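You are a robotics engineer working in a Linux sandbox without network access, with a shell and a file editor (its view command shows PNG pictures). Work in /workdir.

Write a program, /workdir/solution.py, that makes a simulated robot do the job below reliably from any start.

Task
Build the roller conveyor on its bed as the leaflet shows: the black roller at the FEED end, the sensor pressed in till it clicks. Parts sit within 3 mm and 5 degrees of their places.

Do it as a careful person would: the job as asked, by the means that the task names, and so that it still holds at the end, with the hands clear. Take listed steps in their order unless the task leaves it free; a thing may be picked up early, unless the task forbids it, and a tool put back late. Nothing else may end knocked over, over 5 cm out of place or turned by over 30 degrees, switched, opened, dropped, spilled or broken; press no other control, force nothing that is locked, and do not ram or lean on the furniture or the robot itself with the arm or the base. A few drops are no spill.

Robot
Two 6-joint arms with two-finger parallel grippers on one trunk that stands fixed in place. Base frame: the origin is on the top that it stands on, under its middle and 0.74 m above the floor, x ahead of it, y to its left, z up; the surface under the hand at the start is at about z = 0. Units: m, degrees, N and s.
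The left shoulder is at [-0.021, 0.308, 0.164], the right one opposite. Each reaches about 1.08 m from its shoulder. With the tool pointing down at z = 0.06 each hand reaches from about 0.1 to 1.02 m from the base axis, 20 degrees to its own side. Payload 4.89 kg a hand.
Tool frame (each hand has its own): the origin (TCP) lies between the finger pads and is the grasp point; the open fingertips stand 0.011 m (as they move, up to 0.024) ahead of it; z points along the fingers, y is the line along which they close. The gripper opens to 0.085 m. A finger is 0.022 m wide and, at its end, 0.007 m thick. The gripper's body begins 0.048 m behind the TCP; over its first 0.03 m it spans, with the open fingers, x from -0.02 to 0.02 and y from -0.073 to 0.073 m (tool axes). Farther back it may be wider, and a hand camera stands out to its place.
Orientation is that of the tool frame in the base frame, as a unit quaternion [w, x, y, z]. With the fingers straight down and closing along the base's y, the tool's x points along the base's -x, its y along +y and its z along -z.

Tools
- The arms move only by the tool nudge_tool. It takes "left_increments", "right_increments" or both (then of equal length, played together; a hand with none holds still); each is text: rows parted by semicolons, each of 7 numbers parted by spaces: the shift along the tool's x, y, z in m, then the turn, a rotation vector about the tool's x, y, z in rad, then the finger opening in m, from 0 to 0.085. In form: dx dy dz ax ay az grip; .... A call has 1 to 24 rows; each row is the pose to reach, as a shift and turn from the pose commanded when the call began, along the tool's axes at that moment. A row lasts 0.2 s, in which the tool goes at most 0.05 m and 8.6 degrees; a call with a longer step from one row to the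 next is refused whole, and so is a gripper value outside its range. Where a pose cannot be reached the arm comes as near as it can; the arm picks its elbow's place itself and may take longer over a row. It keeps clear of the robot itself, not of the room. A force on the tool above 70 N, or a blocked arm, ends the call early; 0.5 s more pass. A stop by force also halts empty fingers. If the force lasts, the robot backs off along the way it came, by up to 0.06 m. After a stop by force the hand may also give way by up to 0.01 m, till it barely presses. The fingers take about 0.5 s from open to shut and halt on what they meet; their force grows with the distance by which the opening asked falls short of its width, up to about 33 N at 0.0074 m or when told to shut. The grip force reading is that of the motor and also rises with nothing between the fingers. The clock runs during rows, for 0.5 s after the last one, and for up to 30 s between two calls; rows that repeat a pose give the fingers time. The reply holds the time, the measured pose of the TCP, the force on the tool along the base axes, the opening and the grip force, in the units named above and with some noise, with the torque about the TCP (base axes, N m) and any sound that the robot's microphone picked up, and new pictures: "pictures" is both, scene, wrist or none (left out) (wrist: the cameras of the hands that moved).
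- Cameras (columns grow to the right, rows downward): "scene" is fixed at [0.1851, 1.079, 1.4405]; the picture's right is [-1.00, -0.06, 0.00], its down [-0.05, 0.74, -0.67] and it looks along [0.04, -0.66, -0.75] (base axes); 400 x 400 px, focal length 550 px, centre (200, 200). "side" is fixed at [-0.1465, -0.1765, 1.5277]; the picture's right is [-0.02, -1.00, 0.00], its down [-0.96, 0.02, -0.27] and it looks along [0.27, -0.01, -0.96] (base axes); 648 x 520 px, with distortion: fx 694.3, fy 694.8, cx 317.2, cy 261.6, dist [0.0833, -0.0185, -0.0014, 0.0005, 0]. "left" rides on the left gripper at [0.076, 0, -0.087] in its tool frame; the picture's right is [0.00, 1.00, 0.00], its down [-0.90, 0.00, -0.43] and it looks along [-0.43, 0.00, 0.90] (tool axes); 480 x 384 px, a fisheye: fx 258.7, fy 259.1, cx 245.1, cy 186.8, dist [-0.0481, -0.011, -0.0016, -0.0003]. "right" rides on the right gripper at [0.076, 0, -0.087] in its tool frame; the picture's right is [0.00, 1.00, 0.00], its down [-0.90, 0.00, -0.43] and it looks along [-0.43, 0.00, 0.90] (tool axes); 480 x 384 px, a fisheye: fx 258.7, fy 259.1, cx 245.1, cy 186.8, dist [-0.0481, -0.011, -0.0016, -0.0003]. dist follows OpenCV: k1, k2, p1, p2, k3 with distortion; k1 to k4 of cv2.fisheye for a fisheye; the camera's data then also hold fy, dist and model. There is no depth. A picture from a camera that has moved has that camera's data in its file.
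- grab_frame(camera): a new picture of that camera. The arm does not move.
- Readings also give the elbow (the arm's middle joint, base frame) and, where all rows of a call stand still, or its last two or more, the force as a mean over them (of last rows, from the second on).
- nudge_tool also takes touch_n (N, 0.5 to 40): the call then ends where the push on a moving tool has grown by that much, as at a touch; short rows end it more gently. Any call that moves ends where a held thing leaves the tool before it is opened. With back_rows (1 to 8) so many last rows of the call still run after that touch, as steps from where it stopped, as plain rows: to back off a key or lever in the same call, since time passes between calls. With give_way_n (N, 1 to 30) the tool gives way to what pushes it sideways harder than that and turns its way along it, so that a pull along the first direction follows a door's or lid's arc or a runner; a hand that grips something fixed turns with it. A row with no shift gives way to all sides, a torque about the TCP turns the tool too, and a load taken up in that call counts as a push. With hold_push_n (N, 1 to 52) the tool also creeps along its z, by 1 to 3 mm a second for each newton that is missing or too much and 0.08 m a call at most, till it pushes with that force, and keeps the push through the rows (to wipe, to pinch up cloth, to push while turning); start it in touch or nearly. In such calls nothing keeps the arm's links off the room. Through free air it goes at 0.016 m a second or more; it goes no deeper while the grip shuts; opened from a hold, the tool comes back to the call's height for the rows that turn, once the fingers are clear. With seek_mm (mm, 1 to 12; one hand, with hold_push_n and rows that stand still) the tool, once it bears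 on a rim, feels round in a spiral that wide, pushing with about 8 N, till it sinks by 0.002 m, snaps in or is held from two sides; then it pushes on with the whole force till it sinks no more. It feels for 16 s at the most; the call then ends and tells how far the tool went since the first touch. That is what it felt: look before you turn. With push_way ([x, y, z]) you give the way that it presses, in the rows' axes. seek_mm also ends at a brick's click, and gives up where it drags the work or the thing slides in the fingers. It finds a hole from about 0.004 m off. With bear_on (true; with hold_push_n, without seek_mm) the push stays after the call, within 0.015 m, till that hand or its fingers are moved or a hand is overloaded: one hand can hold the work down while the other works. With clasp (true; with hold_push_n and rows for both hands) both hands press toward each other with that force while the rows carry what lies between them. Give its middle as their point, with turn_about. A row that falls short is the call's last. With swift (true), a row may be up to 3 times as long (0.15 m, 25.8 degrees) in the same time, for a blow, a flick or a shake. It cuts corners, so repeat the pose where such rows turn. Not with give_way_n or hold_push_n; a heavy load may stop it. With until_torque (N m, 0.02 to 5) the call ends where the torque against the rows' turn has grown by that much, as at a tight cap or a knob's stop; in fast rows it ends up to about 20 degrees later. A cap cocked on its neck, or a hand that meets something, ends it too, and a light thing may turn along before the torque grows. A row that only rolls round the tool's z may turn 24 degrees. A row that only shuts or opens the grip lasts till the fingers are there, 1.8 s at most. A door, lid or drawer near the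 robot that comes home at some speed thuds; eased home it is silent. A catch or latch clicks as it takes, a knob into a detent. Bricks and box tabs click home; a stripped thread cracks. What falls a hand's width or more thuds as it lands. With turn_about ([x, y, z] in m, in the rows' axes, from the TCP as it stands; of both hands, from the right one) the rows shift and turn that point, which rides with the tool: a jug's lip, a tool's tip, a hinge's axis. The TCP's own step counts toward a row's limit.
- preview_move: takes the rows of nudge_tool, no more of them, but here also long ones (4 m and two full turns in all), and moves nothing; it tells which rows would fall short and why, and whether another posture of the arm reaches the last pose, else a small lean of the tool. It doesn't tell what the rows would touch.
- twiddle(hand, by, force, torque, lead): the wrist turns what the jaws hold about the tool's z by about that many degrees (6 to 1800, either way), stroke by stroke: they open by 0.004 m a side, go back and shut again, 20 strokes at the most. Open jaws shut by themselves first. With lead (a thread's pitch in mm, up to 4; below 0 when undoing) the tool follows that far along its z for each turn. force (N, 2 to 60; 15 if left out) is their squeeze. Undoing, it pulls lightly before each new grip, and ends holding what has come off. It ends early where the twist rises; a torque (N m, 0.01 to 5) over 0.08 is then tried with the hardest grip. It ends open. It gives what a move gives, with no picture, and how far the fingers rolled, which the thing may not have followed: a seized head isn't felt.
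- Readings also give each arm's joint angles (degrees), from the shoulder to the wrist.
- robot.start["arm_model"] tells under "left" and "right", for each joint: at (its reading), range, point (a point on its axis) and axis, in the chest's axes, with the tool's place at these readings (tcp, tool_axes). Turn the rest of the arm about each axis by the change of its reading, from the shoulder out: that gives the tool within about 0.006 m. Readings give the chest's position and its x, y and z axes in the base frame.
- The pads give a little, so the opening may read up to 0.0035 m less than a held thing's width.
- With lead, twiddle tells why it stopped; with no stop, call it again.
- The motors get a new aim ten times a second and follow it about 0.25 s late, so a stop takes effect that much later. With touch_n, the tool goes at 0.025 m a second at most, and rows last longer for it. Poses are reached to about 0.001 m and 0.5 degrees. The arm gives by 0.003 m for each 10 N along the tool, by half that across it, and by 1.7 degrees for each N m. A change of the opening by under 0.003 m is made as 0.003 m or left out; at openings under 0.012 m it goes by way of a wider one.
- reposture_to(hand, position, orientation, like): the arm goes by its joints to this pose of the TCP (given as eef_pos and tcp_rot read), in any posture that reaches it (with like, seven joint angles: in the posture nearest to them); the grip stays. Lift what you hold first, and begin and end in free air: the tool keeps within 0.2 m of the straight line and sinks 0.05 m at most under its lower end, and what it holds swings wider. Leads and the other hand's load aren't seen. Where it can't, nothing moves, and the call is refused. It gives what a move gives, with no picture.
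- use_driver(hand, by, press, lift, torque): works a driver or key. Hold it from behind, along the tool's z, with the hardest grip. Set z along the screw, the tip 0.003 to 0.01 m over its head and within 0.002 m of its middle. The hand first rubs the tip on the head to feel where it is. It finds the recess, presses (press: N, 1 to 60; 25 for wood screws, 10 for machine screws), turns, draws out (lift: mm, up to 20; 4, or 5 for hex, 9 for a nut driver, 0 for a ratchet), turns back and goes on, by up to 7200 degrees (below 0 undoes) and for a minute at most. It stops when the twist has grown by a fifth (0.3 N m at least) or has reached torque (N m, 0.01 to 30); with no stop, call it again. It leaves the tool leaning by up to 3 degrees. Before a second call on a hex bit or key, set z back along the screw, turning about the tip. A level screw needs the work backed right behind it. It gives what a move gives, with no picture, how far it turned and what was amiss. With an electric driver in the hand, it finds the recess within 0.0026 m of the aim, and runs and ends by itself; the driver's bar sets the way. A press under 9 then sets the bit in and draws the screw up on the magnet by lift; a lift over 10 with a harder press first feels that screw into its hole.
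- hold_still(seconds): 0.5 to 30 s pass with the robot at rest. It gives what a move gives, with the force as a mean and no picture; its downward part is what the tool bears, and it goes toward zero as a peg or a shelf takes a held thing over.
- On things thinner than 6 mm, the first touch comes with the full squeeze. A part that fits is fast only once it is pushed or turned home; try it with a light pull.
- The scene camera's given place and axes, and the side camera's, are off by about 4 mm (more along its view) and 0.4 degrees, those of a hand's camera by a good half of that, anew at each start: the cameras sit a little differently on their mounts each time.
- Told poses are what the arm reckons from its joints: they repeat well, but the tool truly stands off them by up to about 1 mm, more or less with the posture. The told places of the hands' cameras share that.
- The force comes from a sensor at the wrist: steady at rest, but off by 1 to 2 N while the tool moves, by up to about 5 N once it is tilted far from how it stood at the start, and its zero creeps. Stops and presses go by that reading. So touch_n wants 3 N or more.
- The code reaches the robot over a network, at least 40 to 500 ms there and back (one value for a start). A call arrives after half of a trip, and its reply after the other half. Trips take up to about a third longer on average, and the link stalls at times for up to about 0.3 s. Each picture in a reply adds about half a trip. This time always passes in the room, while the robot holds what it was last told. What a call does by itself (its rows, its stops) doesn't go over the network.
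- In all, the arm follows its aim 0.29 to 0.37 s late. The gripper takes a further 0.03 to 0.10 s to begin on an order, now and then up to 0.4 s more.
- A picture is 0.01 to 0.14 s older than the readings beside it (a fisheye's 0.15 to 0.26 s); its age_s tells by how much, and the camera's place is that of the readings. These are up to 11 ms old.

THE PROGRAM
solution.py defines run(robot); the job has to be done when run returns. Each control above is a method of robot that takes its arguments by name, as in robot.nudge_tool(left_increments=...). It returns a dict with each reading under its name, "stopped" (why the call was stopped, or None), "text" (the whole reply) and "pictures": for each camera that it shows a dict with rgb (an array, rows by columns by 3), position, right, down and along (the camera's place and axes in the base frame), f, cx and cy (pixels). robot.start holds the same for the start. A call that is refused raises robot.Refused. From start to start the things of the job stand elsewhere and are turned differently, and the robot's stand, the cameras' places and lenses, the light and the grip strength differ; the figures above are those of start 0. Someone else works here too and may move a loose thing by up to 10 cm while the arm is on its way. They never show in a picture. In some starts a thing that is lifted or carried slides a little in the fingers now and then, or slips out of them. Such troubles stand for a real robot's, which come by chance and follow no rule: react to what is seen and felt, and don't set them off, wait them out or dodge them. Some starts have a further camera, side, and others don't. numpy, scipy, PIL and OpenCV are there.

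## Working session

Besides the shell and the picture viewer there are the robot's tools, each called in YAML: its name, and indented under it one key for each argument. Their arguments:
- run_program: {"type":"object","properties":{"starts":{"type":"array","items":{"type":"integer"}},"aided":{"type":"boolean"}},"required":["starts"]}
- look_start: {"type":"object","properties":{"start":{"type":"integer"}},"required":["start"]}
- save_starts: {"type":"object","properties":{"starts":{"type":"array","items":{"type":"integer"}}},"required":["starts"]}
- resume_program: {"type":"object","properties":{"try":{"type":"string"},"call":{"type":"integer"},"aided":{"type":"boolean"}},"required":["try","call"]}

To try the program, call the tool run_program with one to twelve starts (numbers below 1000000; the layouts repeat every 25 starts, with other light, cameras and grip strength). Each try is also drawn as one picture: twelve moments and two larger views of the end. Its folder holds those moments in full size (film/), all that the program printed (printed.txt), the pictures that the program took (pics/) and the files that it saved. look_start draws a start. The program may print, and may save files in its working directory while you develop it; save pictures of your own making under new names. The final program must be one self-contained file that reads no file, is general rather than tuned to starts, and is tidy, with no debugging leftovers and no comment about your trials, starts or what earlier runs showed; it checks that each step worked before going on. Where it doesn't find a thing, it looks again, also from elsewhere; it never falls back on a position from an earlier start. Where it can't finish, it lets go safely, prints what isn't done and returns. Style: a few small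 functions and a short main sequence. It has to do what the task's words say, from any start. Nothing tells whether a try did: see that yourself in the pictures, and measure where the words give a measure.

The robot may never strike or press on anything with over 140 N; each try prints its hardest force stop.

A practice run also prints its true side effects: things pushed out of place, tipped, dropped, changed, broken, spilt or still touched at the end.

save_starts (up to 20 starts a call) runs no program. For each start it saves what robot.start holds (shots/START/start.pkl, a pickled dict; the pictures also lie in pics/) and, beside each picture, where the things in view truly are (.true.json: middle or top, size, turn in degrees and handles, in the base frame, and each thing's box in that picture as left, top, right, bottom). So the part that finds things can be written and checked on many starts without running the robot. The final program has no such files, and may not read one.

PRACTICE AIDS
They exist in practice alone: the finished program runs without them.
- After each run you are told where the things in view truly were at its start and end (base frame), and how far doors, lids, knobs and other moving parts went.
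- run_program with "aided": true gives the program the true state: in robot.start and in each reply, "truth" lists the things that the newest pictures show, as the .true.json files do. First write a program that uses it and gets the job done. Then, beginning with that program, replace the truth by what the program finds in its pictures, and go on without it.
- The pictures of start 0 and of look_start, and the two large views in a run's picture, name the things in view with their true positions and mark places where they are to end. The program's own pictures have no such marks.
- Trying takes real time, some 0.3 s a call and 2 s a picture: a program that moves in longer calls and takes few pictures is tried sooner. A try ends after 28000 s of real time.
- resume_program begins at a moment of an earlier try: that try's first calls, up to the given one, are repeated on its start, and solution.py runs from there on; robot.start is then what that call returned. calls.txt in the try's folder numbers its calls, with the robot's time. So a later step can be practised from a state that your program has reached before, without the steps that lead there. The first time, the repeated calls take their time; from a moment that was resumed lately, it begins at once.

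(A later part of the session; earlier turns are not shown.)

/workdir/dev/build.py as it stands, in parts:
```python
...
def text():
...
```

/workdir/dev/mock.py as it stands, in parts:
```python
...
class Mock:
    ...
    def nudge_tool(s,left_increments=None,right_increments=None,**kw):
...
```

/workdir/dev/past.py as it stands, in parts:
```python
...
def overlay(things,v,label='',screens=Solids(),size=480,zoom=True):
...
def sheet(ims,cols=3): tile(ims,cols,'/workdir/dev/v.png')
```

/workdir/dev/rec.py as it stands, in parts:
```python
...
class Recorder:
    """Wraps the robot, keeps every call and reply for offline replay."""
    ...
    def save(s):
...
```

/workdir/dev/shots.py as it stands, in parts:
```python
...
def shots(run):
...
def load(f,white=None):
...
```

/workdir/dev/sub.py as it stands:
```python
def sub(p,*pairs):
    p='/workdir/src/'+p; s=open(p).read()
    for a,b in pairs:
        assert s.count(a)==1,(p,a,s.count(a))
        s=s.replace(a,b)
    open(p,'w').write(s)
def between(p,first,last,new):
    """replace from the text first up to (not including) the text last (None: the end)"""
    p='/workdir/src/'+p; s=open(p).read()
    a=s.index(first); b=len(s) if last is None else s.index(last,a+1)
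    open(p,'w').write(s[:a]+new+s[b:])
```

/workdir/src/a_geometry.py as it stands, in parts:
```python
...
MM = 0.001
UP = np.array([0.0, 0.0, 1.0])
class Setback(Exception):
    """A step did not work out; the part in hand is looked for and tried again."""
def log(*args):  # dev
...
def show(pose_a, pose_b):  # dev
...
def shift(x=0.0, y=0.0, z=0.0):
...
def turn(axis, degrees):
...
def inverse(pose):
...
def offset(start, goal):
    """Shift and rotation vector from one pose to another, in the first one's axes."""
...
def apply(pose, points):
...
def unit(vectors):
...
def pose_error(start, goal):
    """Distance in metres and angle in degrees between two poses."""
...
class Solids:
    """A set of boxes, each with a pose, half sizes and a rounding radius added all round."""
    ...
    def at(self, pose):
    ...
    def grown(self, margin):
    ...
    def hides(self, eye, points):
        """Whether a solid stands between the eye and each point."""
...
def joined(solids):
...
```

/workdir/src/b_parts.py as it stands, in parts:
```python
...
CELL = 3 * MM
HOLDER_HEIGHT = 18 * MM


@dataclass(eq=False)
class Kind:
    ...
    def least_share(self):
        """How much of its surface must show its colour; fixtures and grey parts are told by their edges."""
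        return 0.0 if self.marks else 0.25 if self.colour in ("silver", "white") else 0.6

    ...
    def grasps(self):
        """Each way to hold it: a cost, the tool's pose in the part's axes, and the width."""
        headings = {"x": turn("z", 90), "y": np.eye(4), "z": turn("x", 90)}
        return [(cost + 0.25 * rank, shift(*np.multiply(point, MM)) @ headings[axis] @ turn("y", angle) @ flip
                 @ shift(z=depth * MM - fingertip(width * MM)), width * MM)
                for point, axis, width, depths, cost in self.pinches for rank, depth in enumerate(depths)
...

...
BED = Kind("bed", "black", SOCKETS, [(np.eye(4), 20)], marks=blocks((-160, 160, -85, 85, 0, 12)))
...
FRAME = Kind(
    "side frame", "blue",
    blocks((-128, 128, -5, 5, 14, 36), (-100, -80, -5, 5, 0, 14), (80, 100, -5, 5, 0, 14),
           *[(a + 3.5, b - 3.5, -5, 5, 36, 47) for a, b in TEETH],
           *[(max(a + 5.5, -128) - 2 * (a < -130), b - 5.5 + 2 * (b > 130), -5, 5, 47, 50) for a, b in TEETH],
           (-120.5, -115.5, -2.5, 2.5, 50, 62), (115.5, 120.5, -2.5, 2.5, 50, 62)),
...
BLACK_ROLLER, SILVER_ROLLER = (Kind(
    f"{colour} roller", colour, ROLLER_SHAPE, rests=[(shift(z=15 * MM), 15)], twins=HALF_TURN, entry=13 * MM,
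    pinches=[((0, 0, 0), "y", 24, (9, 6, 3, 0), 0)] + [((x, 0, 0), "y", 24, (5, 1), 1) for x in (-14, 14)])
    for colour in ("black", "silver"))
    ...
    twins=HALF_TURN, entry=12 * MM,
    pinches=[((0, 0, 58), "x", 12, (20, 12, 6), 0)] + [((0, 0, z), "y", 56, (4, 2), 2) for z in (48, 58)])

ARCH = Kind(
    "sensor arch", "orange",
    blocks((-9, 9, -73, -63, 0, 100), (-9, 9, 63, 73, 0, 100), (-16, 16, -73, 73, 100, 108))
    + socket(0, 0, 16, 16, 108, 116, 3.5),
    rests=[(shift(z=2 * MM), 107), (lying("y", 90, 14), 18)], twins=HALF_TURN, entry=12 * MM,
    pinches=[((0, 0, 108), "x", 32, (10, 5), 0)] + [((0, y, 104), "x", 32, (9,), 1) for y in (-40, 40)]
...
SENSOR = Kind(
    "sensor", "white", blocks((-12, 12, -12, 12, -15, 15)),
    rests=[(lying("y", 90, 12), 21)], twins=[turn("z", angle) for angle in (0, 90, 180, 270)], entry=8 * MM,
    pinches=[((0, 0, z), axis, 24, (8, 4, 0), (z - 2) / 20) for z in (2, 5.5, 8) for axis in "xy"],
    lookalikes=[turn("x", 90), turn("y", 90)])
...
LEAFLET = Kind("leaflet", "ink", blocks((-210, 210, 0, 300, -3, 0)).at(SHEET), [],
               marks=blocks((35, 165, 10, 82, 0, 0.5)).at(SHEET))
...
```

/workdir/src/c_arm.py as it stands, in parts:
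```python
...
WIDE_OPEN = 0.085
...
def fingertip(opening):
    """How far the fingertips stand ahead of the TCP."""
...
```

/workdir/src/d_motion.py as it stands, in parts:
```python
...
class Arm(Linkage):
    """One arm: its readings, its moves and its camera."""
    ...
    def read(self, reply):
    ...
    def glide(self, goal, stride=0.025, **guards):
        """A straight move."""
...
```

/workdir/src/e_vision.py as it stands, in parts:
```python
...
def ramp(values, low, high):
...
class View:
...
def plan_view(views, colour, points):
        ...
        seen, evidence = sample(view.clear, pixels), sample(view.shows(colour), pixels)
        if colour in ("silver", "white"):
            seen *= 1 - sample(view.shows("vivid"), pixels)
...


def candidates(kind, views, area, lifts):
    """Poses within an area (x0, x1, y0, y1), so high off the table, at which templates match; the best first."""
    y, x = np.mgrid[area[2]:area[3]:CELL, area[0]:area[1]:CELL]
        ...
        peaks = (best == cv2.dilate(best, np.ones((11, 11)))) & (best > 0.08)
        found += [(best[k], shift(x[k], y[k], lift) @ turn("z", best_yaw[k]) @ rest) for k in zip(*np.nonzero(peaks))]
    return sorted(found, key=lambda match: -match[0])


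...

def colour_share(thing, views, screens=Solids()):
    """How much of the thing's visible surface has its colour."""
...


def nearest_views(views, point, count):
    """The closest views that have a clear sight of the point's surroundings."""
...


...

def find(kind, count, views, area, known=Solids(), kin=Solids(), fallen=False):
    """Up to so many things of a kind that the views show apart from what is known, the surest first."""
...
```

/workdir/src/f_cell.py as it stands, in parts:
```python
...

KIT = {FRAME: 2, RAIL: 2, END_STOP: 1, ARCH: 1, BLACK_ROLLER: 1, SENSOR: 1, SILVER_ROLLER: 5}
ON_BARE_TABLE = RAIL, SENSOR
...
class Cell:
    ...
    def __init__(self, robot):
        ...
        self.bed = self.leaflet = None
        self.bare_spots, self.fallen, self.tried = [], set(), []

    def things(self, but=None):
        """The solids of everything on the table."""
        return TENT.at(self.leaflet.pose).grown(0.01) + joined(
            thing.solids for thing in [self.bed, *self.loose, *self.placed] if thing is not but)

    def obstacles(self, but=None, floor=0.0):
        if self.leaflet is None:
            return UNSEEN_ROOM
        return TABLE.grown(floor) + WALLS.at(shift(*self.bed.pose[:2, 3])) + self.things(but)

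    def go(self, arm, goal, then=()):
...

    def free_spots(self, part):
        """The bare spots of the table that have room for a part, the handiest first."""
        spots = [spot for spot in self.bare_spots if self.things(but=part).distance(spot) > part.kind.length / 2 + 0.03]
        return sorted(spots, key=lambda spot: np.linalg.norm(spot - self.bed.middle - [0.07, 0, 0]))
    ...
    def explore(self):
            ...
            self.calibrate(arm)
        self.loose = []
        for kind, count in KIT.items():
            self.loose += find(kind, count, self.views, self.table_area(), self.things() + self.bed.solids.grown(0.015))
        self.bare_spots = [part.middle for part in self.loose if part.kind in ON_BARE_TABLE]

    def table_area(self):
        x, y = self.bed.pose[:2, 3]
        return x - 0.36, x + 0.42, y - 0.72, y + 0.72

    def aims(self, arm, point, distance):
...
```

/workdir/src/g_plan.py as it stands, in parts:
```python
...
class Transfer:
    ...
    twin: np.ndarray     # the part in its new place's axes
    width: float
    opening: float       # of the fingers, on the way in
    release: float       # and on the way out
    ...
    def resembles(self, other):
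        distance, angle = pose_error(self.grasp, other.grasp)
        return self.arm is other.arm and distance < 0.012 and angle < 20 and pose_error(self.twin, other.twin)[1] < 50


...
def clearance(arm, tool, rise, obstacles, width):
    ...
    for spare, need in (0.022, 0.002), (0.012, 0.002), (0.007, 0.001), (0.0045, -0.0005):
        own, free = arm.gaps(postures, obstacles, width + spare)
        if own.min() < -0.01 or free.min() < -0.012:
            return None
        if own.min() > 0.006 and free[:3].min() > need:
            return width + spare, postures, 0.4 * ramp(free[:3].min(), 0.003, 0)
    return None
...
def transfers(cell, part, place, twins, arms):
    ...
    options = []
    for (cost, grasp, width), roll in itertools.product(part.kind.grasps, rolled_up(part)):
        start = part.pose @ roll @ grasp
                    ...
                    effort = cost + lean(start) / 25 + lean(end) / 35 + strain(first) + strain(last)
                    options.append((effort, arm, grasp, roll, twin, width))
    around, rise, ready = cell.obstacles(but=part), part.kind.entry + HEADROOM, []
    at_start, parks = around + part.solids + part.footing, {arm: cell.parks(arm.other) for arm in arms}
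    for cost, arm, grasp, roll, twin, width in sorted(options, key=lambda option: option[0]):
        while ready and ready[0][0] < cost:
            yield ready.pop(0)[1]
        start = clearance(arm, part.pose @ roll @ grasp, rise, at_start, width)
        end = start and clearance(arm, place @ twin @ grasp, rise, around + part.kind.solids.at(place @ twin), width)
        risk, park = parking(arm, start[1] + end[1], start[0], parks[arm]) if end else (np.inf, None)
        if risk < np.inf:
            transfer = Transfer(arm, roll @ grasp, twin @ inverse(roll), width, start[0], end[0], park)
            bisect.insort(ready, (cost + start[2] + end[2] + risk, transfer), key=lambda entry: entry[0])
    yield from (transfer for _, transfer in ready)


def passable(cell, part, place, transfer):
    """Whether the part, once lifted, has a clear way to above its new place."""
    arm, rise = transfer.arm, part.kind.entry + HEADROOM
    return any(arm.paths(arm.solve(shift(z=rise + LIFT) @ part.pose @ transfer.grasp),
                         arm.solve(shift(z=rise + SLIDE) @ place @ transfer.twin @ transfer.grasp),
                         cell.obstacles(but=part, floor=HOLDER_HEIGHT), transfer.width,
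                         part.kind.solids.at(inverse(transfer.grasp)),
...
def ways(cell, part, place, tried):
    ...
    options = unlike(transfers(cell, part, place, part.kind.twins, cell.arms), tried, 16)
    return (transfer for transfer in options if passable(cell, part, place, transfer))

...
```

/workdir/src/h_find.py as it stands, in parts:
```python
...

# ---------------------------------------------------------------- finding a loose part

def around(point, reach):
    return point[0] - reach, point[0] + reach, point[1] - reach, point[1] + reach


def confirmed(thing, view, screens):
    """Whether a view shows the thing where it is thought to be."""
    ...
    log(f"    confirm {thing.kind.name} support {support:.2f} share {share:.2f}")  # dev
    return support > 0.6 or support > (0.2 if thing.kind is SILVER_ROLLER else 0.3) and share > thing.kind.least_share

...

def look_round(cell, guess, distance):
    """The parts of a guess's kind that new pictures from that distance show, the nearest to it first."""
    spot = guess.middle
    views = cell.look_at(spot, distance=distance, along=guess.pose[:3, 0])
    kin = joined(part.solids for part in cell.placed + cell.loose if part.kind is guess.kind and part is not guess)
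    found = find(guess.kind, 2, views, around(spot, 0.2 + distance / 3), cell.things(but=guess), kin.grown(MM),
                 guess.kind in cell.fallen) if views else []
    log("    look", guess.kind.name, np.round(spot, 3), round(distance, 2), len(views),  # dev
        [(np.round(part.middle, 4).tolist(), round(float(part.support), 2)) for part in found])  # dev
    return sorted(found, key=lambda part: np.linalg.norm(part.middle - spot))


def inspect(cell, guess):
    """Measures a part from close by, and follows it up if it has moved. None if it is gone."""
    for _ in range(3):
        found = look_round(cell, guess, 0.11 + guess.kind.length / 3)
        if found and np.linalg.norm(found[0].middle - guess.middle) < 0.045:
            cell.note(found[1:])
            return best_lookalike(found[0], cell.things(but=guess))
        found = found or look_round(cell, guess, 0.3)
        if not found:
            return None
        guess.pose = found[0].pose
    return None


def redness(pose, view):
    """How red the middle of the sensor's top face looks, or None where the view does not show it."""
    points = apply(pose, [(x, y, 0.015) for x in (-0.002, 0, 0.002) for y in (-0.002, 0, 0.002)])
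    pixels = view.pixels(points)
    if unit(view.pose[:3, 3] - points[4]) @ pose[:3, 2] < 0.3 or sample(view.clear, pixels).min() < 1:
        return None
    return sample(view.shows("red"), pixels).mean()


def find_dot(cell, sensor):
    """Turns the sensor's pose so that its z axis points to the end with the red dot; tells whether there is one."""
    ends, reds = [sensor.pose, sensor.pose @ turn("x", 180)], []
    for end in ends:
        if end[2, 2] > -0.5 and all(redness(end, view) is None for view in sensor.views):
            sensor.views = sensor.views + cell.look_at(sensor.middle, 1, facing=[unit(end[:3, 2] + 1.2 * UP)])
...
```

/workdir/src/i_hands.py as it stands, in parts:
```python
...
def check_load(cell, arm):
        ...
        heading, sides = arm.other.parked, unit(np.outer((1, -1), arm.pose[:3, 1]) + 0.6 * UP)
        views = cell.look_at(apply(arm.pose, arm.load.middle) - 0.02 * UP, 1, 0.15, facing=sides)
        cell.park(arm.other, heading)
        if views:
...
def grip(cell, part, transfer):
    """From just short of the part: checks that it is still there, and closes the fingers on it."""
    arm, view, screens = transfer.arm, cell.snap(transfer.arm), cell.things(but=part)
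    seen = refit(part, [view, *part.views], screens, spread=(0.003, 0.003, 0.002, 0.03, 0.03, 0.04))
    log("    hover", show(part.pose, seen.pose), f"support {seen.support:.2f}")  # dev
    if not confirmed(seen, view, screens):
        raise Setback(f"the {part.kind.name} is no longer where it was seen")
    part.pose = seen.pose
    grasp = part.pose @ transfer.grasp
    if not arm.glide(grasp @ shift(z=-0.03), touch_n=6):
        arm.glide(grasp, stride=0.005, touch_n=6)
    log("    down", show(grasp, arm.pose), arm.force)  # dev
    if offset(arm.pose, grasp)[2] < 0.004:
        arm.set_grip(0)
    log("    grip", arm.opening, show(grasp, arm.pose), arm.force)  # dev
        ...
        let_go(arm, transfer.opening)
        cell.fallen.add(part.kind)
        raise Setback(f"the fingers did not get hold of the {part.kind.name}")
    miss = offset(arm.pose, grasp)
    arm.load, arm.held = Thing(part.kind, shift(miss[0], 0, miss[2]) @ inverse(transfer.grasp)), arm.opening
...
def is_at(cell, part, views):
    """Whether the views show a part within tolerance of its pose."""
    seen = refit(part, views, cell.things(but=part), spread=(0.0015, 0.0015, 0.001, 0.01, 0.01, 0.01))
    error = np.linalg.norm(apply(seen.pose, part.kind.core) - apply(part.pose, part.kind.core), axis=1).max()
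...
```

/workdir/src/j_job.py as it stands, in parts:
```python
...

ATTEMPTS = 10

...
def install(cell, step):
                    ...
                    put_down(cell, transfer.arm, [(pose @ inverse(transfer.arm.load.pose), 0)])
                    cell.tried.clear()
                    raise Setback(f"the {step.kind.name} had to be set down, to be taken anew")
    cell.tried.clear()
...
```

```bash
cd /workdir/dev; python build.py; cat > e1.py <<'E'
from sub import *
between('e_vision.py','def find(kind',None,'''def is_borne(thing, props, slack):
    """Whether it lies as low as on a holder, or else on one of the props, give or take a slack."""
    under = apply(thing.pose, thing.kind.core) - 0.003 * UP
    return thing.lowest < HOLDER_HEIGHT + slack or props is not None and props.distance(under).min() < slack


def overlap(one, other):
    return one.solids.distance(apply(other.pose, other.kind.core)).min() < 0


def find(kind, count, views, area, known=Solids(), kin=Solids(), props=None):
    """Up to so many new things of a kind, the surest first; given props, also any that fell and lie askew on them."""
    def is_new(thing, slack):
        return is_borne(thing, props, slack) and not is_known(thing, known, kin)

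    found, searches = [], [([0], refit, 4), (np.arange(0, 0.08, 0.013), fit_askew, 6)]
    for lifts, fit, spare in searches[:1] if props is None else searches:
        guesses = (guess for guess in candidates(kind, views, area, lifts) if is_new(guess, 0.012))
        for guess in itertools.islice(guesses, count * len(kind.templates) + spare):
            thing = fit(guess, guess.views, known)
            share = colour_share(thing, thing.views, known)
            if thing.support > 0.35 and share > kind.least_share and is_new(thing, 0.005):
                found.append((thing.support + (guess.support if kind.colour in GREYS else share), thing))
    things = []
    for _, thing in sorted(found, key=lambda entry: -entry[0]):
        if not any(overlap(other, thing) for other in things):
            things.append(thing)
    return things[:count]
''')
sub('e_vision.py',
('''    """Poses within an area (x0, x1, y0, y1), so high off the table, at which templates match; the best first."""''',
 '''    """Guesses within an area (x0, x1, y0, y1), so high off the table, where templates match; the best first."""'''),
('''        found += [(best[k], shift(x[k], y[k], lift) @ turn("z", best_yaw[k]) @ rest) for k in zip(*np.nonzero(peaks))]
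    return sorted(found, key=lambda match: -match[0])
''','''        found += [Thing(kind, shift(x[k], y[k], lift) @ turn("z", best_yaw[k]) @ rest, best[k])
                  for k in zip(*np.nonzero(peaks))]
    for guess in sorted(found, key=lambda guess: -guess.support):
        guess.views = nearest_views(views, guess.middle, 8)
        yield guess
'''),
('if colour in ("silver", "white"):','if colour in GREYS:'))
sub('b_parts.py',
('HOLDER_HEIGHT = 18 * MM\n','HOLDER_HEIGHT = 18 * MM\nGREYS = "silver", "white"\n'),
('0.25 if self.colour in ("silver", "white") else','0.25 if self.colour in GREYS else'),
('''a cost, the tool's pose in the part's axes, and the width."""''','''a cost, the tool's pose in the part's axes, the width and the depth."""'''),
('fingertip(width * MM)), width * MM)','fingertip(width * MM)), width * MM, depth * MM)'),
('''    pinches=[((0, 0, 58), "x", 12, (20, 12, 6), 0)] + [((0, 0, z), "y", 56, (4, 2), 2) for z in (48, 58)])''',
 '''    pinches=[((0, 0, 58), "x", 12, (20, 12, 6), 0), ((0, 0, 36), "z", 72, (4, 2), 3)]
    + [((0, 0, z), "y", 56, (4, 2), 2) for z in (48, 58)])'''))
sub('f_cell.py',
('BLACK_ROLLER: 1, SENSOR: 1, SILVER_ROLLER: 5}','BLACK_ROLLER: 1, SILVER_ROLLER: 5, SENSOR: 1}'),
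('''        self.bare_spots, self.fallen, self.tried = [], set(), []
''','''        self.bare_spots, self.fallen, self.tried, self.refuted = [], set(), [], []
        self.random = np.random.default_rng(0)
'''),
('''    def things(self, but=None):
        """The solids of everything on the table."""
        return TENT.at(self.leaflet.pose).grown(0.01) + joined(
            thing.solids for thing in [self.bed, *self.loose, *self.placed] if thing is not but)

    def obstacles(self, but=None, floor=0.0):
        if self.leaflet is None:
            return UNSEEN_ROOM
        return TABLE.grown(floor) + WALLS.at(shift(*self.bed.pose[:2, 3])) + self.things(but)
''','''    def parts(self, *but):
        """The solids of the bed and the parts."""
        return joined(thing.solids for thing in [self.bed, *self.loose, *self.placed] if thing not in but)

    def things(self, *but):
        """The solids of everything on the table."""
        return TENT.at(self.leaflet.pose) + self.parts(*but)

    def obstacles(self, *but, floor=0.0):
        if self.leaflet is None:
            return UNSEEN_ROOM
        room = TABLE.grown(floor) + WALLS.at(shift(*self.bed.pose[:2, 3]))
        return room + TENT.at(self.leaflet.pose).grown(0.003) + self.parts(*but)
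'''),
('self.things(but=part).distance(spot)','self.things(part).distance(spot)'),
('''        self.loose = []
        for kind, count in KIT.items():
            self.loose += find(kind, count, self.views, self.table_area(), self.things() + self.bed.solids.grown(0.015))
''','''        self.loose, self.leaflet = [], refit(self.leaflet, nearest_views(self.views, self.leaflet.middle, 16))
        fixtures = TENT.at(self.leaflet.pose).grown(0.01) + self.bed.solids.grown(0.015)
        for kind, count in KIT.items():
            self.loose += find(kind, count, self.views, self.table_area(), fixtures + self.parts())
'''),
('''    def table_area(self):
        x, y = self.bed.pose[:2, 3]
        return x - 0.36, x + 0.42, y - 0.72, y + 0.72
''','''    def table_area(self, spot=(0, 0), reach=2.0):
        """The bounds (x0, x1, y0, y1) of the table, as far as it is within reach of a spot."""
        x, y = self.bed.pose[:2, 3]
        return (*np.clip([spot[0] - reach, spot[0] + reach], x - 0.36, x + 0.42),
                *np.clip([spot[1] - reach, spot[1] + reach], y - 0.72, y + 0.72))
'''))
sub('g_plan.py',
('''    width: float
''','''    start: np.ndarray    # the tool where it takes the part
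    end: np.ndarray      # and where it leaves it
    width: float
    depth: float         # how much deeper the fingers go than they must
'''),
('''        distance, angle = pose_error(self.grasp, other.grasp)
        return self.arm is other.arm and distance < 0.012 and angle < 20 and pose_error(self.twin, other.twin)[1] < 50
''','''        distance, angle = pose_error(self.start, other.start)
        return self.arm is other.arm and distance < 0.012 and angle < 20 and pose_error(self.end, other.end)[1] < 50
'''),
('''        own, free = arm.gaps(postures, obstacles, width + spare)
''','''        opening = min(width + spare, WIDE_OPEN)
        own, free = arm.gaps(postures, obstacles, opening)
'''),
('return width + spare, postures,','return opening, postures,'),
('for (cost, grasp, width), roll in','for (cost, grasp, *pinch), roll in'),
('options.append((effort, arm, grasp, roll, twin, width))','options.append((effort, arm, roll @ grasp, twin @ inverse(roll), start, end, *pinch))'),
('cell.obstacles(but=part), part.kind.entry','cell.obstacles(part), part.kind.entry'),
('''    for cost, arm, grasp, roll, twin, width in sorted(options, key=lambda option: option[0]):
        while ready and ready[0][0] < cost:
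            yield ready.pop(0)[1]
        start = clearance(arm, part.pose @ roll @ grasp, rise, at_start, width)
        end = start and clearance(arm, place @ twin @ grasp, rise, around + part.kind.solids.at(place @ twin), width)
        risk, park = parking(arm, start[1] + end[1], start[0], parks[arm]) if end else (np.inf, None)
        if risk < np.inf:
            transfer = Transfer(arm, roll @ grasp, twin @ inverse(roll), width, start[0], end[0], park)
            bisect.insort(ready, (cost + start[2] + end[2] + risk, transfer), key=lambda entry: entry[0])
''','''    for cost, arm, grasp, twin, start, end, width, depth in sorted(options, key=lambda option: option[0]):
        while ready and ready[0][0] < cost:
            yield ready.pop(0)[1]
        take = clearance(arm, start, rise, at_start, width)
        leave = take and clearance(arm, end, rise, around + part.kind.solids.at(place @ twin), width)
        risk, park = parking(arm, take[1] + leave[1], take[0], parks[arm]) if leave else (np.inf, None)
        if risk < np.inf:
            transfer = Transfer(arm, grasp, twin, start, end, width, depth, take[0], leave[0], park)
            bisect.insort(ready, (cost + take[2] + leave[2] + risk, transfer), key=lambda entry: entry[0])
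'''),
('def passable(cell, part, place, transfer):','def passable(cell, part, transfer):'),
('''shift(z=rise + LIFT) @ part.pose @ transfer.grasp),''','''shift(z=rise + LIFT) @ transfer.start),'''),
('''@ place @ transfer.twin @ transfer.grasp),
                         cell.obstacles(but=part, floor''','''@ transfer.end),
                         cell.obstacles(part, floor'''),
('passable(cell, part, place, transfer))','passable(cell, part, transfer))'))
sub('h_find.py',
('''def around(point, reach):
    return point[0] - reach, point[0] + reach, point[1] - reach, point[1] + reach


''',''),
('''support > (0.2 if thing.kind is SILVER_ROLLER else 0.3) and share > thing.kind.least_share''','''share > thing.kind.least_share and support > (0.1 if share > 0.9 else 0.25)'''))
between('h_find.py','def look_round',None,'''def look_round(cell, guess, distance):
    """The parts of a guess's kind that new pictures from that distance show; the sure and near ones first."""
    kind, spot = guess.kind, guess.middle
    views = cell.look_at(spot, distance=distance, along=guess.pose[:3, 0])
    kin = joined(part.solids for part in cell.placed + cell.loose if part.kind is kind and part is not guess)
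    unproven = guess, *(part for part in cell.loose if part.kind is SENSOR)
    found = find(kind, 2, views, cell.table_area(spot, 0.2 + distance / 3), cell.things(*unproven), kin.grown(MM),
                 cell.parts(*unproven) if kind in cell.fallen else None) if views else []
    found = [part for part in found if part.support > 0.55 or not any(overlap(part, other) for other in cell.refuted)]
    log("    look", kind.name, np.round(spot, 3), round(distance, 2), len(views),  # dev
        [(np.round(part.middle, 3).tolist(), round(float(part.support), 2)) for part in found])  # dev
    return sorted(found, key=lambda part: np.linalg.norm(part.middle - spot) / 2 - min(part.support, 0.6))


def inspect(cell, guess):
    """Measures a part from close by, and follows it up if it has moved. None if it is gone."""
    for _ in range(3):
        found = look_round(cell, guess, 0.11 + guess.kind.length / 3)
        if found and np.linalg.norm(found[0].middle - guess.middle) < 0.045:
            cell.note([part for part in found[1:] if part.support > 0.55])
            return best_lookalike(found[0], cell.things(guess))
        cell.refuted.append(Thing(guess.kind, guess.pose))
        if not any(part.support > 0.55 for part in found) and guess in cell.loose:
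            found = look_round(cell, guess, 0.3) or found
        if not found:
            return None
        guess.pose = found[0].pose
    return None


def redness(pose, view):
    """How much redder than the rest of the sensor's top face its middle looks, or None where the view hides it."""
    points = apply(pose, np.mgrid[-6:7:2, -6:7:2, 15:16].reshape(3, -1).T * MM)
    pixels = view.pixels(points)
    if unit(view.pose[:3, 3] - points.mean(0)) @ pose[:3, 2] < 0.3 or sample(view.clear, pixels).min() < 1:
        return None
    red, green, _ = (sample(view.image, pixels) / view.arm.white).T
    return np.ptp(np.percentile(green / (red + 0.01), (10, 90)))


def find_dot(cell, sensor):
    """Turns the sensor's pose so that its z axis points to the end with the red dot; tells whether there is one."""
    ends, reds = [sensor.pose, sensor.pose @ turn("x", 180)], []
    for end in ends:
        if end[2, 2] > -0.5 and all(redness(end, view) is None for view in sensor.views):
            sensor.views = sensor.views + cell.look_at(sensor.middle, 1, facing=[unit(end[:3, 2] + 1.2 * UP)])
        seen = [red for red in (redness(end, view) for view in sensor.views) if red is not None]
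        reds.append(max(seen, default=UNSEEN_END))
        log("    dot", seen)  # dev
        if reds[-1] > 0.25:
            break
    sensor.pose = ends[np.argmax(reds)]
    return max(reds) >= UNSEEN_END and reds != [UNSEEN_END] * 2


def sightings(cell, kind):
    """Where parts of a kind were last seen, and then, if none of those remains, where a search shows them."""
    last_seen = [part for part in cell.loose if part.kind is kind]
    start, (x0, x1, y0, y1) = (last_seen or [cell.bed])[0].middle, cell.table_area()
    yield from last_seen
    spots = itertools.product(np.linspace(x0 + 0.15, x1 - 0.17, 3), np.linspace(y0 + 0.17, y1 - 0.1, 6), [0])
    for spot in sorted(spots, key=lambda spot: np.linalg.norm(spot - start)):
        if not any(part.kind is kind for part in cell.loose):
            guess = Thing(kind, shift(*spot + cell.random.uniform(-0.06, 0.06, 3) * [1, 1, 0]))
            yield from look_round(cell, guess, cell.random.uniform(0.2, 0.3))


def loose_parts(cell, kind):
    """The loose parts of a kind, each freshly measured."""
    for guess in sightings(cell, kind):
        part = inspect(cell, guess)
        cell.loose = [other for other in cell.loose if other is not guess]
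        if part and (kind is not SENSOR or find_dot(cell, part)):
            cell.loose = [part] + [other for other in cell.loose if other.kind.colour not in GREYS or not overlap(part, other)]
            yield part
        elif part:
            cell.refuted.append(part)
''')
sub('h_find.py',('''# ---------------------------------------------------------------- finding a loose part
''','''# ---------------------------------------------------------------- finding a loose part

UNSEEN_END = 0.12  # the redness granted to an end of the sensor that no picture shows

'''))
sub('i_hands.py',
('''        views = cell.look_at(apply(arm.pose, arm.load.middle) - 0.02 * UP, 1, 0.15, facing=sides)
''','''        looks = (cell.look_at(apply(arm.pose, arm.load.middle) - 0.02 * UP, 1, distance, facing=sides)
                 for distance in (0.15, 0.21, 0.28))
        views = next(filter(None, looks), [])
'''),
('cell.snap(transfer.arm), cell.things(but=part)','cell.snap(transfer.arm), cell.things(part)'),
('''    if not confirmed(seen, view, screens):
''','''    if not confirmed(seen, view, screens):
        cell.refuted.append(part)
'''),
('''    if not arm.glide(grasp @ shift(z=-0.03), touch_n=6):
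        arm.glide(grasp, stride=0.005, touch_n=6)
    log("    down", show(grasp, arm.pose), arm.force)  # dev
    if offset(arm.pose, grasp)[2] < 0.004:
''','''    if arm.glide(grasp @ shift(z=-0.03), touch_n=6) or arm.glide(grasp, stride=0.005, touch_n=6):
        log("    touched", show(grasp, arm.pose), arm.force)  # dev
        arm.glide(arm.pose @ shift(z=-0.002))
    if offset(arm.pose, grasp)[2] < max(transfer.depth + 0.001, 0.005):
'''),
('''        cell.fallen.add(part.kind)
        raise Setback(f"the fingers''','''        cell.fallen.add(part.kind)
        cell.refuted.append(part)
        raise Setback(f"the fingers'''),
('cell.things(but=part), spread=(0.0015','cell.things(part), spread=(0.0015'))
sub('j_job.py',('ATTEMPTS = 10','ATTEMPTS = 16'),
('''    cell.tried.clear()
    raise Setback(f"no {step''','''    cell.tried, cell.refuted = [], []
    raise Setback(f"no {step'''),
('''    cell.tried.clear()
    for attempt''','''    cell.tried, cell.refuted = [], []
    for attempt'''))
E
python e1.py; grep -n "but=" ../src/*.py *.py | cut -c1-120 | grep -v "^e1\|^t[0-9]"
```

```text
wrapper
```

```bash
cd /workdir/dev; cat > e2.py <<'E'
from sub import *
sub('f_cell.py',('''    def free_spots(self''','''    def refute(self, part):
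        """Remembers that a part proved not to be there, so that a faint likeness at that place is passed over."""
        self.refuted.append(Thing(part.kind, part.pose))

    def free_spots(self'''))
sub('h_find.py',('cell.refuted.append(Thing(guess.kind, guess.pose))','cell.refute(guess)'),('cell.refuted.append(part)','cell.refute(part)'))
s=open('/workdir/src/i_hands.py').read().replace('cell.refuted.append(part)','cell.refute(part)'); open('/workdir/src/i_hands.py','w').write(s)
E
python e2.py
cat > wrapper.py <<'E'
import sys; sys.path[:0]=['/workdir/dev','/workdir/src']
import j_job, rec, chaos
def run(robot):
    r=rec.Recorder(robot)
    chaos.install(r)
    try: j_job.run(r)
    finally: r.save()
E
cat > chaos.py <<'E'
"""practice only: in aided runs, drops parts on purpose so that the recovery gets exercised; always caps the calls per step"""
import sys,json,numpy as np
import j_job,d_motion,i_hands,f_cell
from j_job import *
class Budget(Exception): pass
NAMES={'side frame':'side frame','black roller':'drive roller','silver roller':'roller','guide rail':'guide rail','end stop':'end stop','sensor arch':'sensor arch','sensor':'counting sensor'}
def install(r):
    cfg=json.load(open('/workdir/dev/chaos.json')); aided='truth' in r.start
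    rng=np.random.default_rng(int(abs(r.start['left_eef_pos'][0])*1e4)+cfg['seed']); S=dict(drops=0,plan=None,first=0,kind=None,seen={})
    nudge,fetch,persist,snap=Arm.nudge,j_job.fetch,j_job.persist,Cell.snap
    def my_fetch(cell,part,transfer):
        ok=fetch(cell,part,transfer)
        S['plan']=rng.uniform(0,1) if ok and aided and S['drops']<cfg['max'] and rng.random()<cfg['p'].get(part.kind.name,cfg['p']['*']) else None
        return ok
    def my_nudge(arm,poses,**guards):
        if S['plan'] is not None and arm.load and not guards and arm.grip==0 and len(poses)>5:
            k=1+int(S['plan']*(len(poses)-3)); S['plan']=None; S['drops']+=1
            rows=arm.rows(poses[:k+2]); (key,text),=rows.items(); lines=text.split(';')
            lines=[l if i<k else l.rsplit(' ',1)[0]+f' {min(arm.held+0.008,0.085):.4f}' for i,l in enumerate(lines)]
            arm.read(arm.robot.nudge_tool(**{key:';'.join(lines+[lines[-1]]*2)}))
            print('    CHAOS drop',arm.load.kind.name,np.round(apply(arm.pose,arm.load.middle),3))
            return nudge(arm,[arm.pose]*4)
        return nudge(arm,poses,**guards)
    def my_snap(cell,arm):
        if len(r.calls)-S['first']>cfg['budget'] and S['kind'] and not any(a.load for a in cell.arms): raise Budget()
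        v=snap(cell,arm)
        if aided and S['kind'] in cell.fallen:
            for t in r.calls[-1][2].get('truth',[]):
                if t['name']==NAMES[S['kind'].name] and all(np.linalg.norm(p.middle-t['centre'])>0.015 for p in cell.placed if p.kind is S['kind']):
                    key=t['name'],tuple(np.round(t['centre'],2))
                    if key not in S['seen'] and not arm.load and not arm.other.load: S['seen'][key]=1; print('    TRUTH',t['name'],t['centre'],t['yaw'],t['tilt'])
        return v
    def my_persist(cell,action,step):
        S.update(drops=0,plan=None,first=len(r.calls),kind=step.kind if action is j_job.install else None)
        try: persist(cell,action,step); print('  STEP DONE',step.kind.name,'calls',len(r.calls)-S['first'],'drops',S['drops'])
        except Budget:
            print('  STEP GIVEN UP',step.kind.name,len(r.calls))
            if step.kind in (FRAME,ARCH,SENSOR) or not aided: raise Setback('dev budget')
            cell.settle(Thing(step.kind,step.seat(cell)))
        finally: S['kind']=None
    Arm.nudge,j_job.fetch,j_job.persist,Cell.snap=my_nudge,my_fetch,my_persist,my_snap
E
echo '{"seed":0,"max":1,"budget":260,"p":{"*":0.9}}' > chaos.json; python build.py
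cat > t44.py <<'E'
from shots import *
S=dict((k,f) for k,f in shots('023_start116') if k)
bed=Thing(BED,shift(0.31,0.05,0)@turn('z',-90))
def white(k):
    v=load(S[k]); return np.median(sample(v.image,v.pixels(apply(bed.pose,np.linspace((-0.06, 0, 0.012), (0.06, 0, 0.012), 30)))),axis=0)
ks=[k for k in S if k<75]
W={'left':white([k for k in ks if S[k].endswith('left')][-2]),'ight':white([k for k in ks if S[k].endswith('right')][-2])}
V=lambda k: load(S[k],W[S[k][-4:]])
leaf=find(LEAFLET,1,[V(k) for k in ks],(0.25,0.8,-0.7,0.7))[0]; print(np.round(leaf.pose[:3,3],3))
parts=bed.solids+joined(Thing(s.kind,bed.pose@s.place).solids for s in STEPS[:-1]); known=parts+TENT.at(leaf.pose)
import time
K=[k for k in S if 470<k<620]; ims=[]
for a,b in zip(K[::2],K[1::2]):
    vs=[V(a),V(b)]; e,z=vs[0].pose[:3,3],vs[0].pose[:3,2]; s=e-z*e[2]/z[2]; t0=time.time()
    f=find(SENSOR,2,vs,(s[0]-.25,min(s[0]+.25,.73),s[1]-.25,s[1]+.25),known,props=parts)
    print(a,b,np.round(s[:2],2),[(np.round(t.middle,3).tolist(),round(float(t.support),2)) for t in f],round(time.time()-t0,1))
E
python t44.py
```

```text
wrapper
[0.504 0.115 0.002]
472 475 [0.44 0.13] [([0.495, 0.194, 0.016], 0.68), ([0.309, 0.054, 0.074], 0.61)] 2.0
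478 481 [ 0.31 -0.04] [([0.242, 0.162, 0.024], 0.84), ([0.304, 0.107, 0.079], 0.49)] 2.0
484 487 [0.49 0.07] [([0.494, 0.193, 0.016], 0.9), ([0.357, 0.194, 0.076], 0.37)] 1.4
490 494 [0.46 0.2 ] [([0.494, 0.192, 0.017], 0.89), ([0.25, 0.149, 0.076], 0.91)] 1.4
497 502 [0.65 0.23] [([0.657, 0.354, 0.037], 0.94), ([0.495, 0.193, 0.013], 0.77)] 1.2
505 508 [0.47 0.17] [] 1.1
511 514 [0.38 0.09] [] 1.9
517 520 [0.33 0.14] [([0.314, -0.071, 0.075], 0.56), ([0.246, -0.1, 0.031], 0.53)] 2.0
524 527 [ 0.57 -0.07] [] 1.0
530 533 [ 0.34 -0.17] [([0.371, -0.069, 0.082], 0.54)] 2.0
536 539 [ 0.5  -0.17] [([0.691, -0.239, 0.016], 0.56), ([0.653, -0.21, 0.012], 0.54)] 1.8
542 547 [ 0.47 -0.14] [([0.379, -0.095, 0.038], 0.74)] 1.6
550 553 [0.23 0.2 ] [([0.291, 0.056, 0.076], 0.89)] 1.6
557 562 [0.23 0.3 ] [([0.344, 0.518, 0.017], 0.58), ([0.294, 0.173, 0.059], 0.57)] 1.8
565 568 [ 0.26 -0.11] [] 2.1
571 576 [ 0.17 -0.16] [([0.376, -0.087, 0.027], 0.74), ([0.251, -0.074, 0.051], 0.77)] 1.5
579 582 [0.46 0.44] [([0.492, 0.192, 0.017], 0.72), ([0.613, 0.321, 0.012], 0.84)] 1.6
586 589 [0.36 0.24] [([0.499, 0.193, 0.022], 0.92), ([0.373, 0.184, 0.058], 0.37)] 1.5
592 598 [0.23 0.14] [([0.378, -0.091, 0.038], 0.64), ([0.49, 0.193, 0.013], 0.5)] 1.5
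601 604 [0.47 0.18] [] 1.1
607 610 [0.38 0.08] [] 0.9
```

```bash
cd /workdir/dev; cat >> t44.py <<'E'
    for t in f:
        if t.support>0.6 and len(ims)<32: ims+=[overlay([t],v,f'{t.support:.2f} {colour_share(t,[v],known):.2f} {t.evidence:.0f}',known,size=220) for v in vs]
sheet(ims,8)
E
python t44.py >/dev/null
```

```text
(no output)
```

View /workdir/dev/v.png

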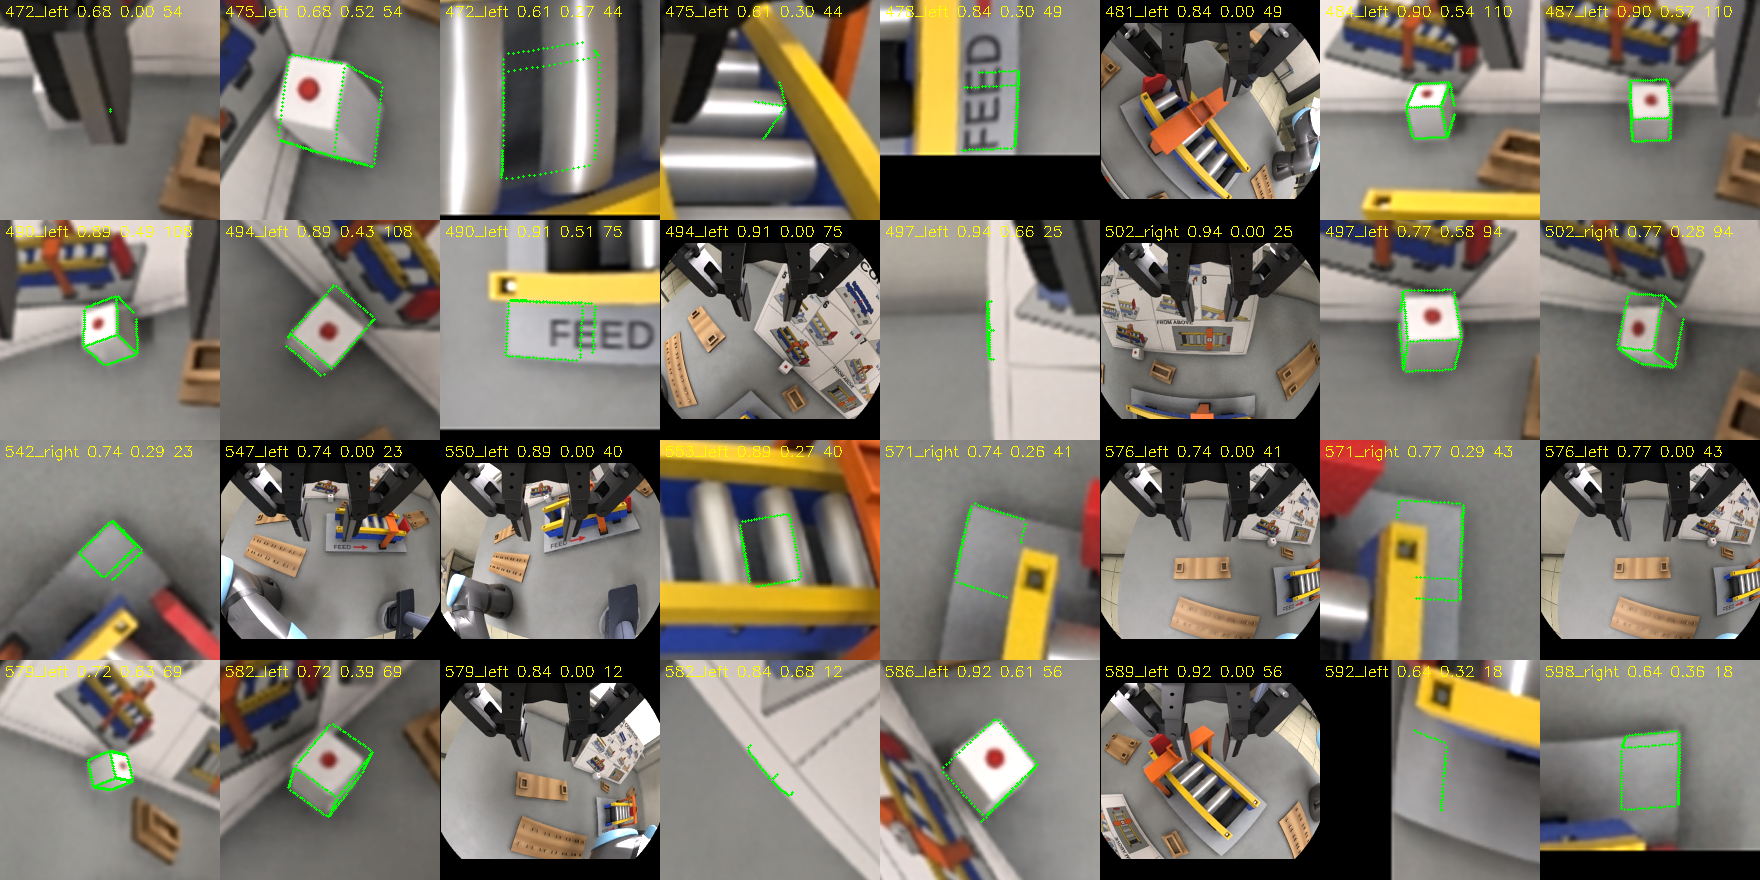

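```bash
cd /workdir/dev; cat > e3.py <<'E'
from sub import *
between('e_vision.py','def colour_share','def nearest_views','''def in_sight(thing, view, screens):
    """The pixels of those points on a thing that a view shows."""
    points = apply(thing.pose, thing.kind.core)
    pixels = view.pixels(points)
    return pixels[(sample(view.clear, pixels) > 0.99) & ~screens.hides(view.pose[:3, 3], points)]


def colour_share(thing, views, screens=Solids()):
    """How much of the thing's visible surface has its colour."""
    values = np.concatenate([sample(view.shows(thing.kind.colour), in_sight(thing, view, screens)) for view in views]
                            or [[]])
    return values.sum() / (len(values) + 5)


def stereo_share(thing, screens):
    """How much of a thing the second best of its views shows."""
    return sorted([0, 0] + [len(in_sight(thing, view, screens)) for view in thing.views])[-2] / len(thing.kind.core)


''')
sub('e_vision.py',('''            if thing.support > 0.35 and share''','''            if kind.colour in GREYS:
                thing.support *= 0.6 + 0.4 * ramp(stereo_share(thing, known), 0.15, 0.45)
            if thing.support > 0.35 and share'''))
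E
python e3.py; python t44.py | head -12
```

```text
[0.504 0.115 0.002]
472 475 [0.44 0.13] [([0.495, 0.194, 0.016], 0.41), ([0.309, 0.054, 0.074], 0.39)] 2.1
478 481 [ 0.31 -0.04] [([0.242, 0.162, 0.024], 0.5), ([0.304, 0.107, 0.079], 0.49)] 2.2
484 487 [0.49 0.07] [([0.494, 0.193, 0.016], 0.9), ([0.357, 0.194, 0.076], 0.37)] 1.5
490 494 [0.46 0.2 ] [([0.494, 0.192, 0.017], 0.89), ([0.513, 0.265, 0.04], 0.67)] 1.6
497 502 [0.65 0.23] [([0.495, 0.193, 0.013], 0.77), ([0.657, 0.354, 0.037], 0.57)] 1.3
505 508 [0.47 0.17] [] 1.2
511 514 [0.38 0.09] [] 2.0
517 520 [0.33 0.14] [([0.314, -0.071, 0.075], 0.56), ([0.246, -0.1, 0.031], 0.53)] 2.1
524 527 [ 0.57 -0.07] [] 1.1
530 533 [ 0.34 -0.17] [([0.371, -0.069, 0.082], 0.54)] 2.1
536 539 [ 0.5  -0.17] [([0.691, -0.239, 0.016], 0.56), ([0.653, -0.21, 0.012], 0.54)] 1.8
```

run_program:
  starts: [3]
  aided: true

```text
start 3: the program ran to its end; ended at 3286 s after 1409 calls; force stops 0; side effects: none; picture: runs/024_start3/film.png
truly, at the start (base frame, m): side frame middle [0.386, -0.353, 0.039], turned -113.0 degrees; guide rail middle [0.134, -0.069, 0.008], turned 62.0 degrees; side frame middle [0.436, -0.375, 0.039], turned -113.0 degrees; guide rail middle [0.228, -0.362, 0.008], turned -60.0 degrees; drive roller middle [0.23, 0.252, 0.018], turned -83.0 degrees; roller middle [0.235, 0.212, 0.018], turned -83.0 degrees; roller middle [0.24, 0.173, 0.018], turned -83.0 degrees; roller middle [0.273, 0.466, 0.012], turned -36.0 degrees; roller middle [0.22, 0.331, 0.018], turned -83.0 degrees; roller middle [0.225, 0.292, 0.018], turned -83.0 degrees; sensor arch middle [0.478, 0.36, 0.013], turned -10.0 degrees; end stop middle [0.45, 0.044, 0.044], turned 11.0 degrees; counting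 sensor middle [0.435, 0.222, 0.012], turned 3.0 degrees; leaflet middle [0.627, 0.038, 0.133], turned -91.0 degrees; slotted block middle [0.45, 0.044, 0.009], turned 11.0 degrees; arch stand middle [0.384, 0.358, 0.009], turned -10.0 degrees
truly, at the end (base frame, m): side frame middle [0.348, -0.05, 0.043], turned -89.0 degrees; guide rail middle [0.268, -0.051, 0.075], turned 91.0 degrees; side frame middle [0.268, -0.051, 0.043], turned 91.0 degrees; guide rail middle [0.347, -0.05, 0.074], turned -89.0 degrees; drive roller middle [0.308, 0.049, 0.051], turned -89.0 degrees; roller middle [0.307, -0.01, 0.065], turned -89.0 degrees; roller middle [0.309, -0.031, 0.051], turned -90.0 degrees; roller middle [0.31, -0.071, 0.051], turned 90.0 degrees; roller middle [0.309, 0.01, 0.051], turned -90.0 degrees; roller middle [0.31, -0.11, 0.051], turned 90.0 degrees; sensor arch middle [0.308, -0.09, 0.07], turned -89.0 degrees; end stop middle [0.309, -0.196, 0.048], turned 91.0 degrees; counting sensor middle [0.308, -0.09, 0.135], turned 91.0 degrees; frame rack middle [0.411, -0.364, 0.009], turned -113.0 degrees; arch stand middle [0.378, 0.358, 0.009], turned -10.0 degrees
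#1360    hover [0.0, -0.0, 0.1, -0.8, -0.0, -0.0] support 0.72
    confirm sensor support 0.56 share 0.48
    grip 0.0239 [0.1, -0.2, 0.0, 0.1, 0.1, -0.2] [ 0.5  0.1 -0.2]
      #1365    in hand [-0.3, -0.0, -0.4, -0.0, -2.7, 0.0] support 0.72 evidence 53 views 1
      #1370    in hand [-0.0, -0.0, 0.1, -0.1, 0.4, 0.0] support 0.80 evidence 63 views 1
    bed [0.0, 1.7, 0.0, -0.0, 0.0, 0.0] 0.76
    lowered [-0.4 -0.1  8. ] [3.4 0.5 0. ]
    pressed [-0.3 -0.2  7.5] [ 3.8  0.1 10.1]
    STOP right stopped in row 8 (right hand): it sank and bears again, or is held from two sides; the commanded pose is now the measured one [ 0.3067 -0.0757  0.1463] 0.0239
    sought [-2.2 -0.   4.7] [5.7 0.6 1.3] 3.0964
      #1379    TRUTH counting sensor [0.308, -0.091, 0.136] 91.0 0
    bed [-1.3, -0.9, -0.0, 0.0, -0.0, 0.2] 0.81
    placed sensor [0.2, -0.0, 0.6, -0.1, -0.2, -0.0] 0.7 support 1.00
  STEP DONE sensor calls 66 drops 1
    NOTE heard: snap
  STEP DONE sensor calls 6 drops 0
      #1390      #1393    bed [0.8, -0.5, -0.0, -0.0, -0.0, -0.1] 0.68
    placed side frame [-0.6, -0.3, 0.1, -0.0, 0.2, 0.3] 1.1 support 0.74
    placed side frame [0.1, 0.1, -0.1, -0.1, -0.1, 0.1] 0.4 support 0.75
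    placed black roller [1.5, -0.1, -0.2, -0.0, 0.0, -0.1] 1.6 support 0.81
    placed silver roller [0.5, 0.2, -0.3, -0.0, 0.0, -0.1] 0.7 support 0.59
    placed silver roller [1.0, -0.4, -0.1, 0.0, -0.0, -0.0] 1.1 support 0.62
    placed silver roller [0.5, -0.1, 0.1, 0.0, -0.1, -0.1] 0.5 support 0.78
    placed silver roller [0.5, -2.4, 0.4, 0.0, 0.0, 0.1] 2.6 support 0.82
    placed silver roller [0.8, 0.4, 0.2, -0.0, -0.1, -0.0] 1.0 support 0.56
    placed guide rail [-0.1, 0.1, 2.5, 0.1, 0.6, -0.3] 4.0 support 0.66
    placed guide rail [0.3, -0.3, 3.0, 0.2, -1.0, -0.2] 5.2 support 0.70
    placed end stop [-0.5, 0.4, -0.2, 0.2, 0.2, -0.2] 0.7 support 0.81
    placed sensor arch [0.5, -0.3, -0.4, -0.1, -0.2, -0.0] 0.8 support 0.78
    placed sensor [-0.4, 0.1, -0.2, 0.0, -0.2, 0.1] 0.5 support 0.95
      #1398      #1401    bed [0.7, 0.5, 0.1, -0.0, -0.0, -0.1] 0.69
    placed guide rail [1.0, 0.3, 2.2, -0.0, 0.7, -0.4] 4.1 support 0.75
    placed guide rail [-0.2, -0.2, 3.3, 0.2, -1.2, -0.1] 6.0 support 0.76
      #1404      #1407    bed [0.2, 0.1, 0.1, -0.0, -0.0, -0.0] 0.76
    placed guide rail [0.3, 0.2, 1.3, -0.1, -0.0, -0.4] 1.7 support 0.66
    placed guide rail [-0.1, 0.1, 2.3, 0.2, -0.5, 0.1] 3.5 support 0.71
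The conveyor is built and the sensor has clicked.
```

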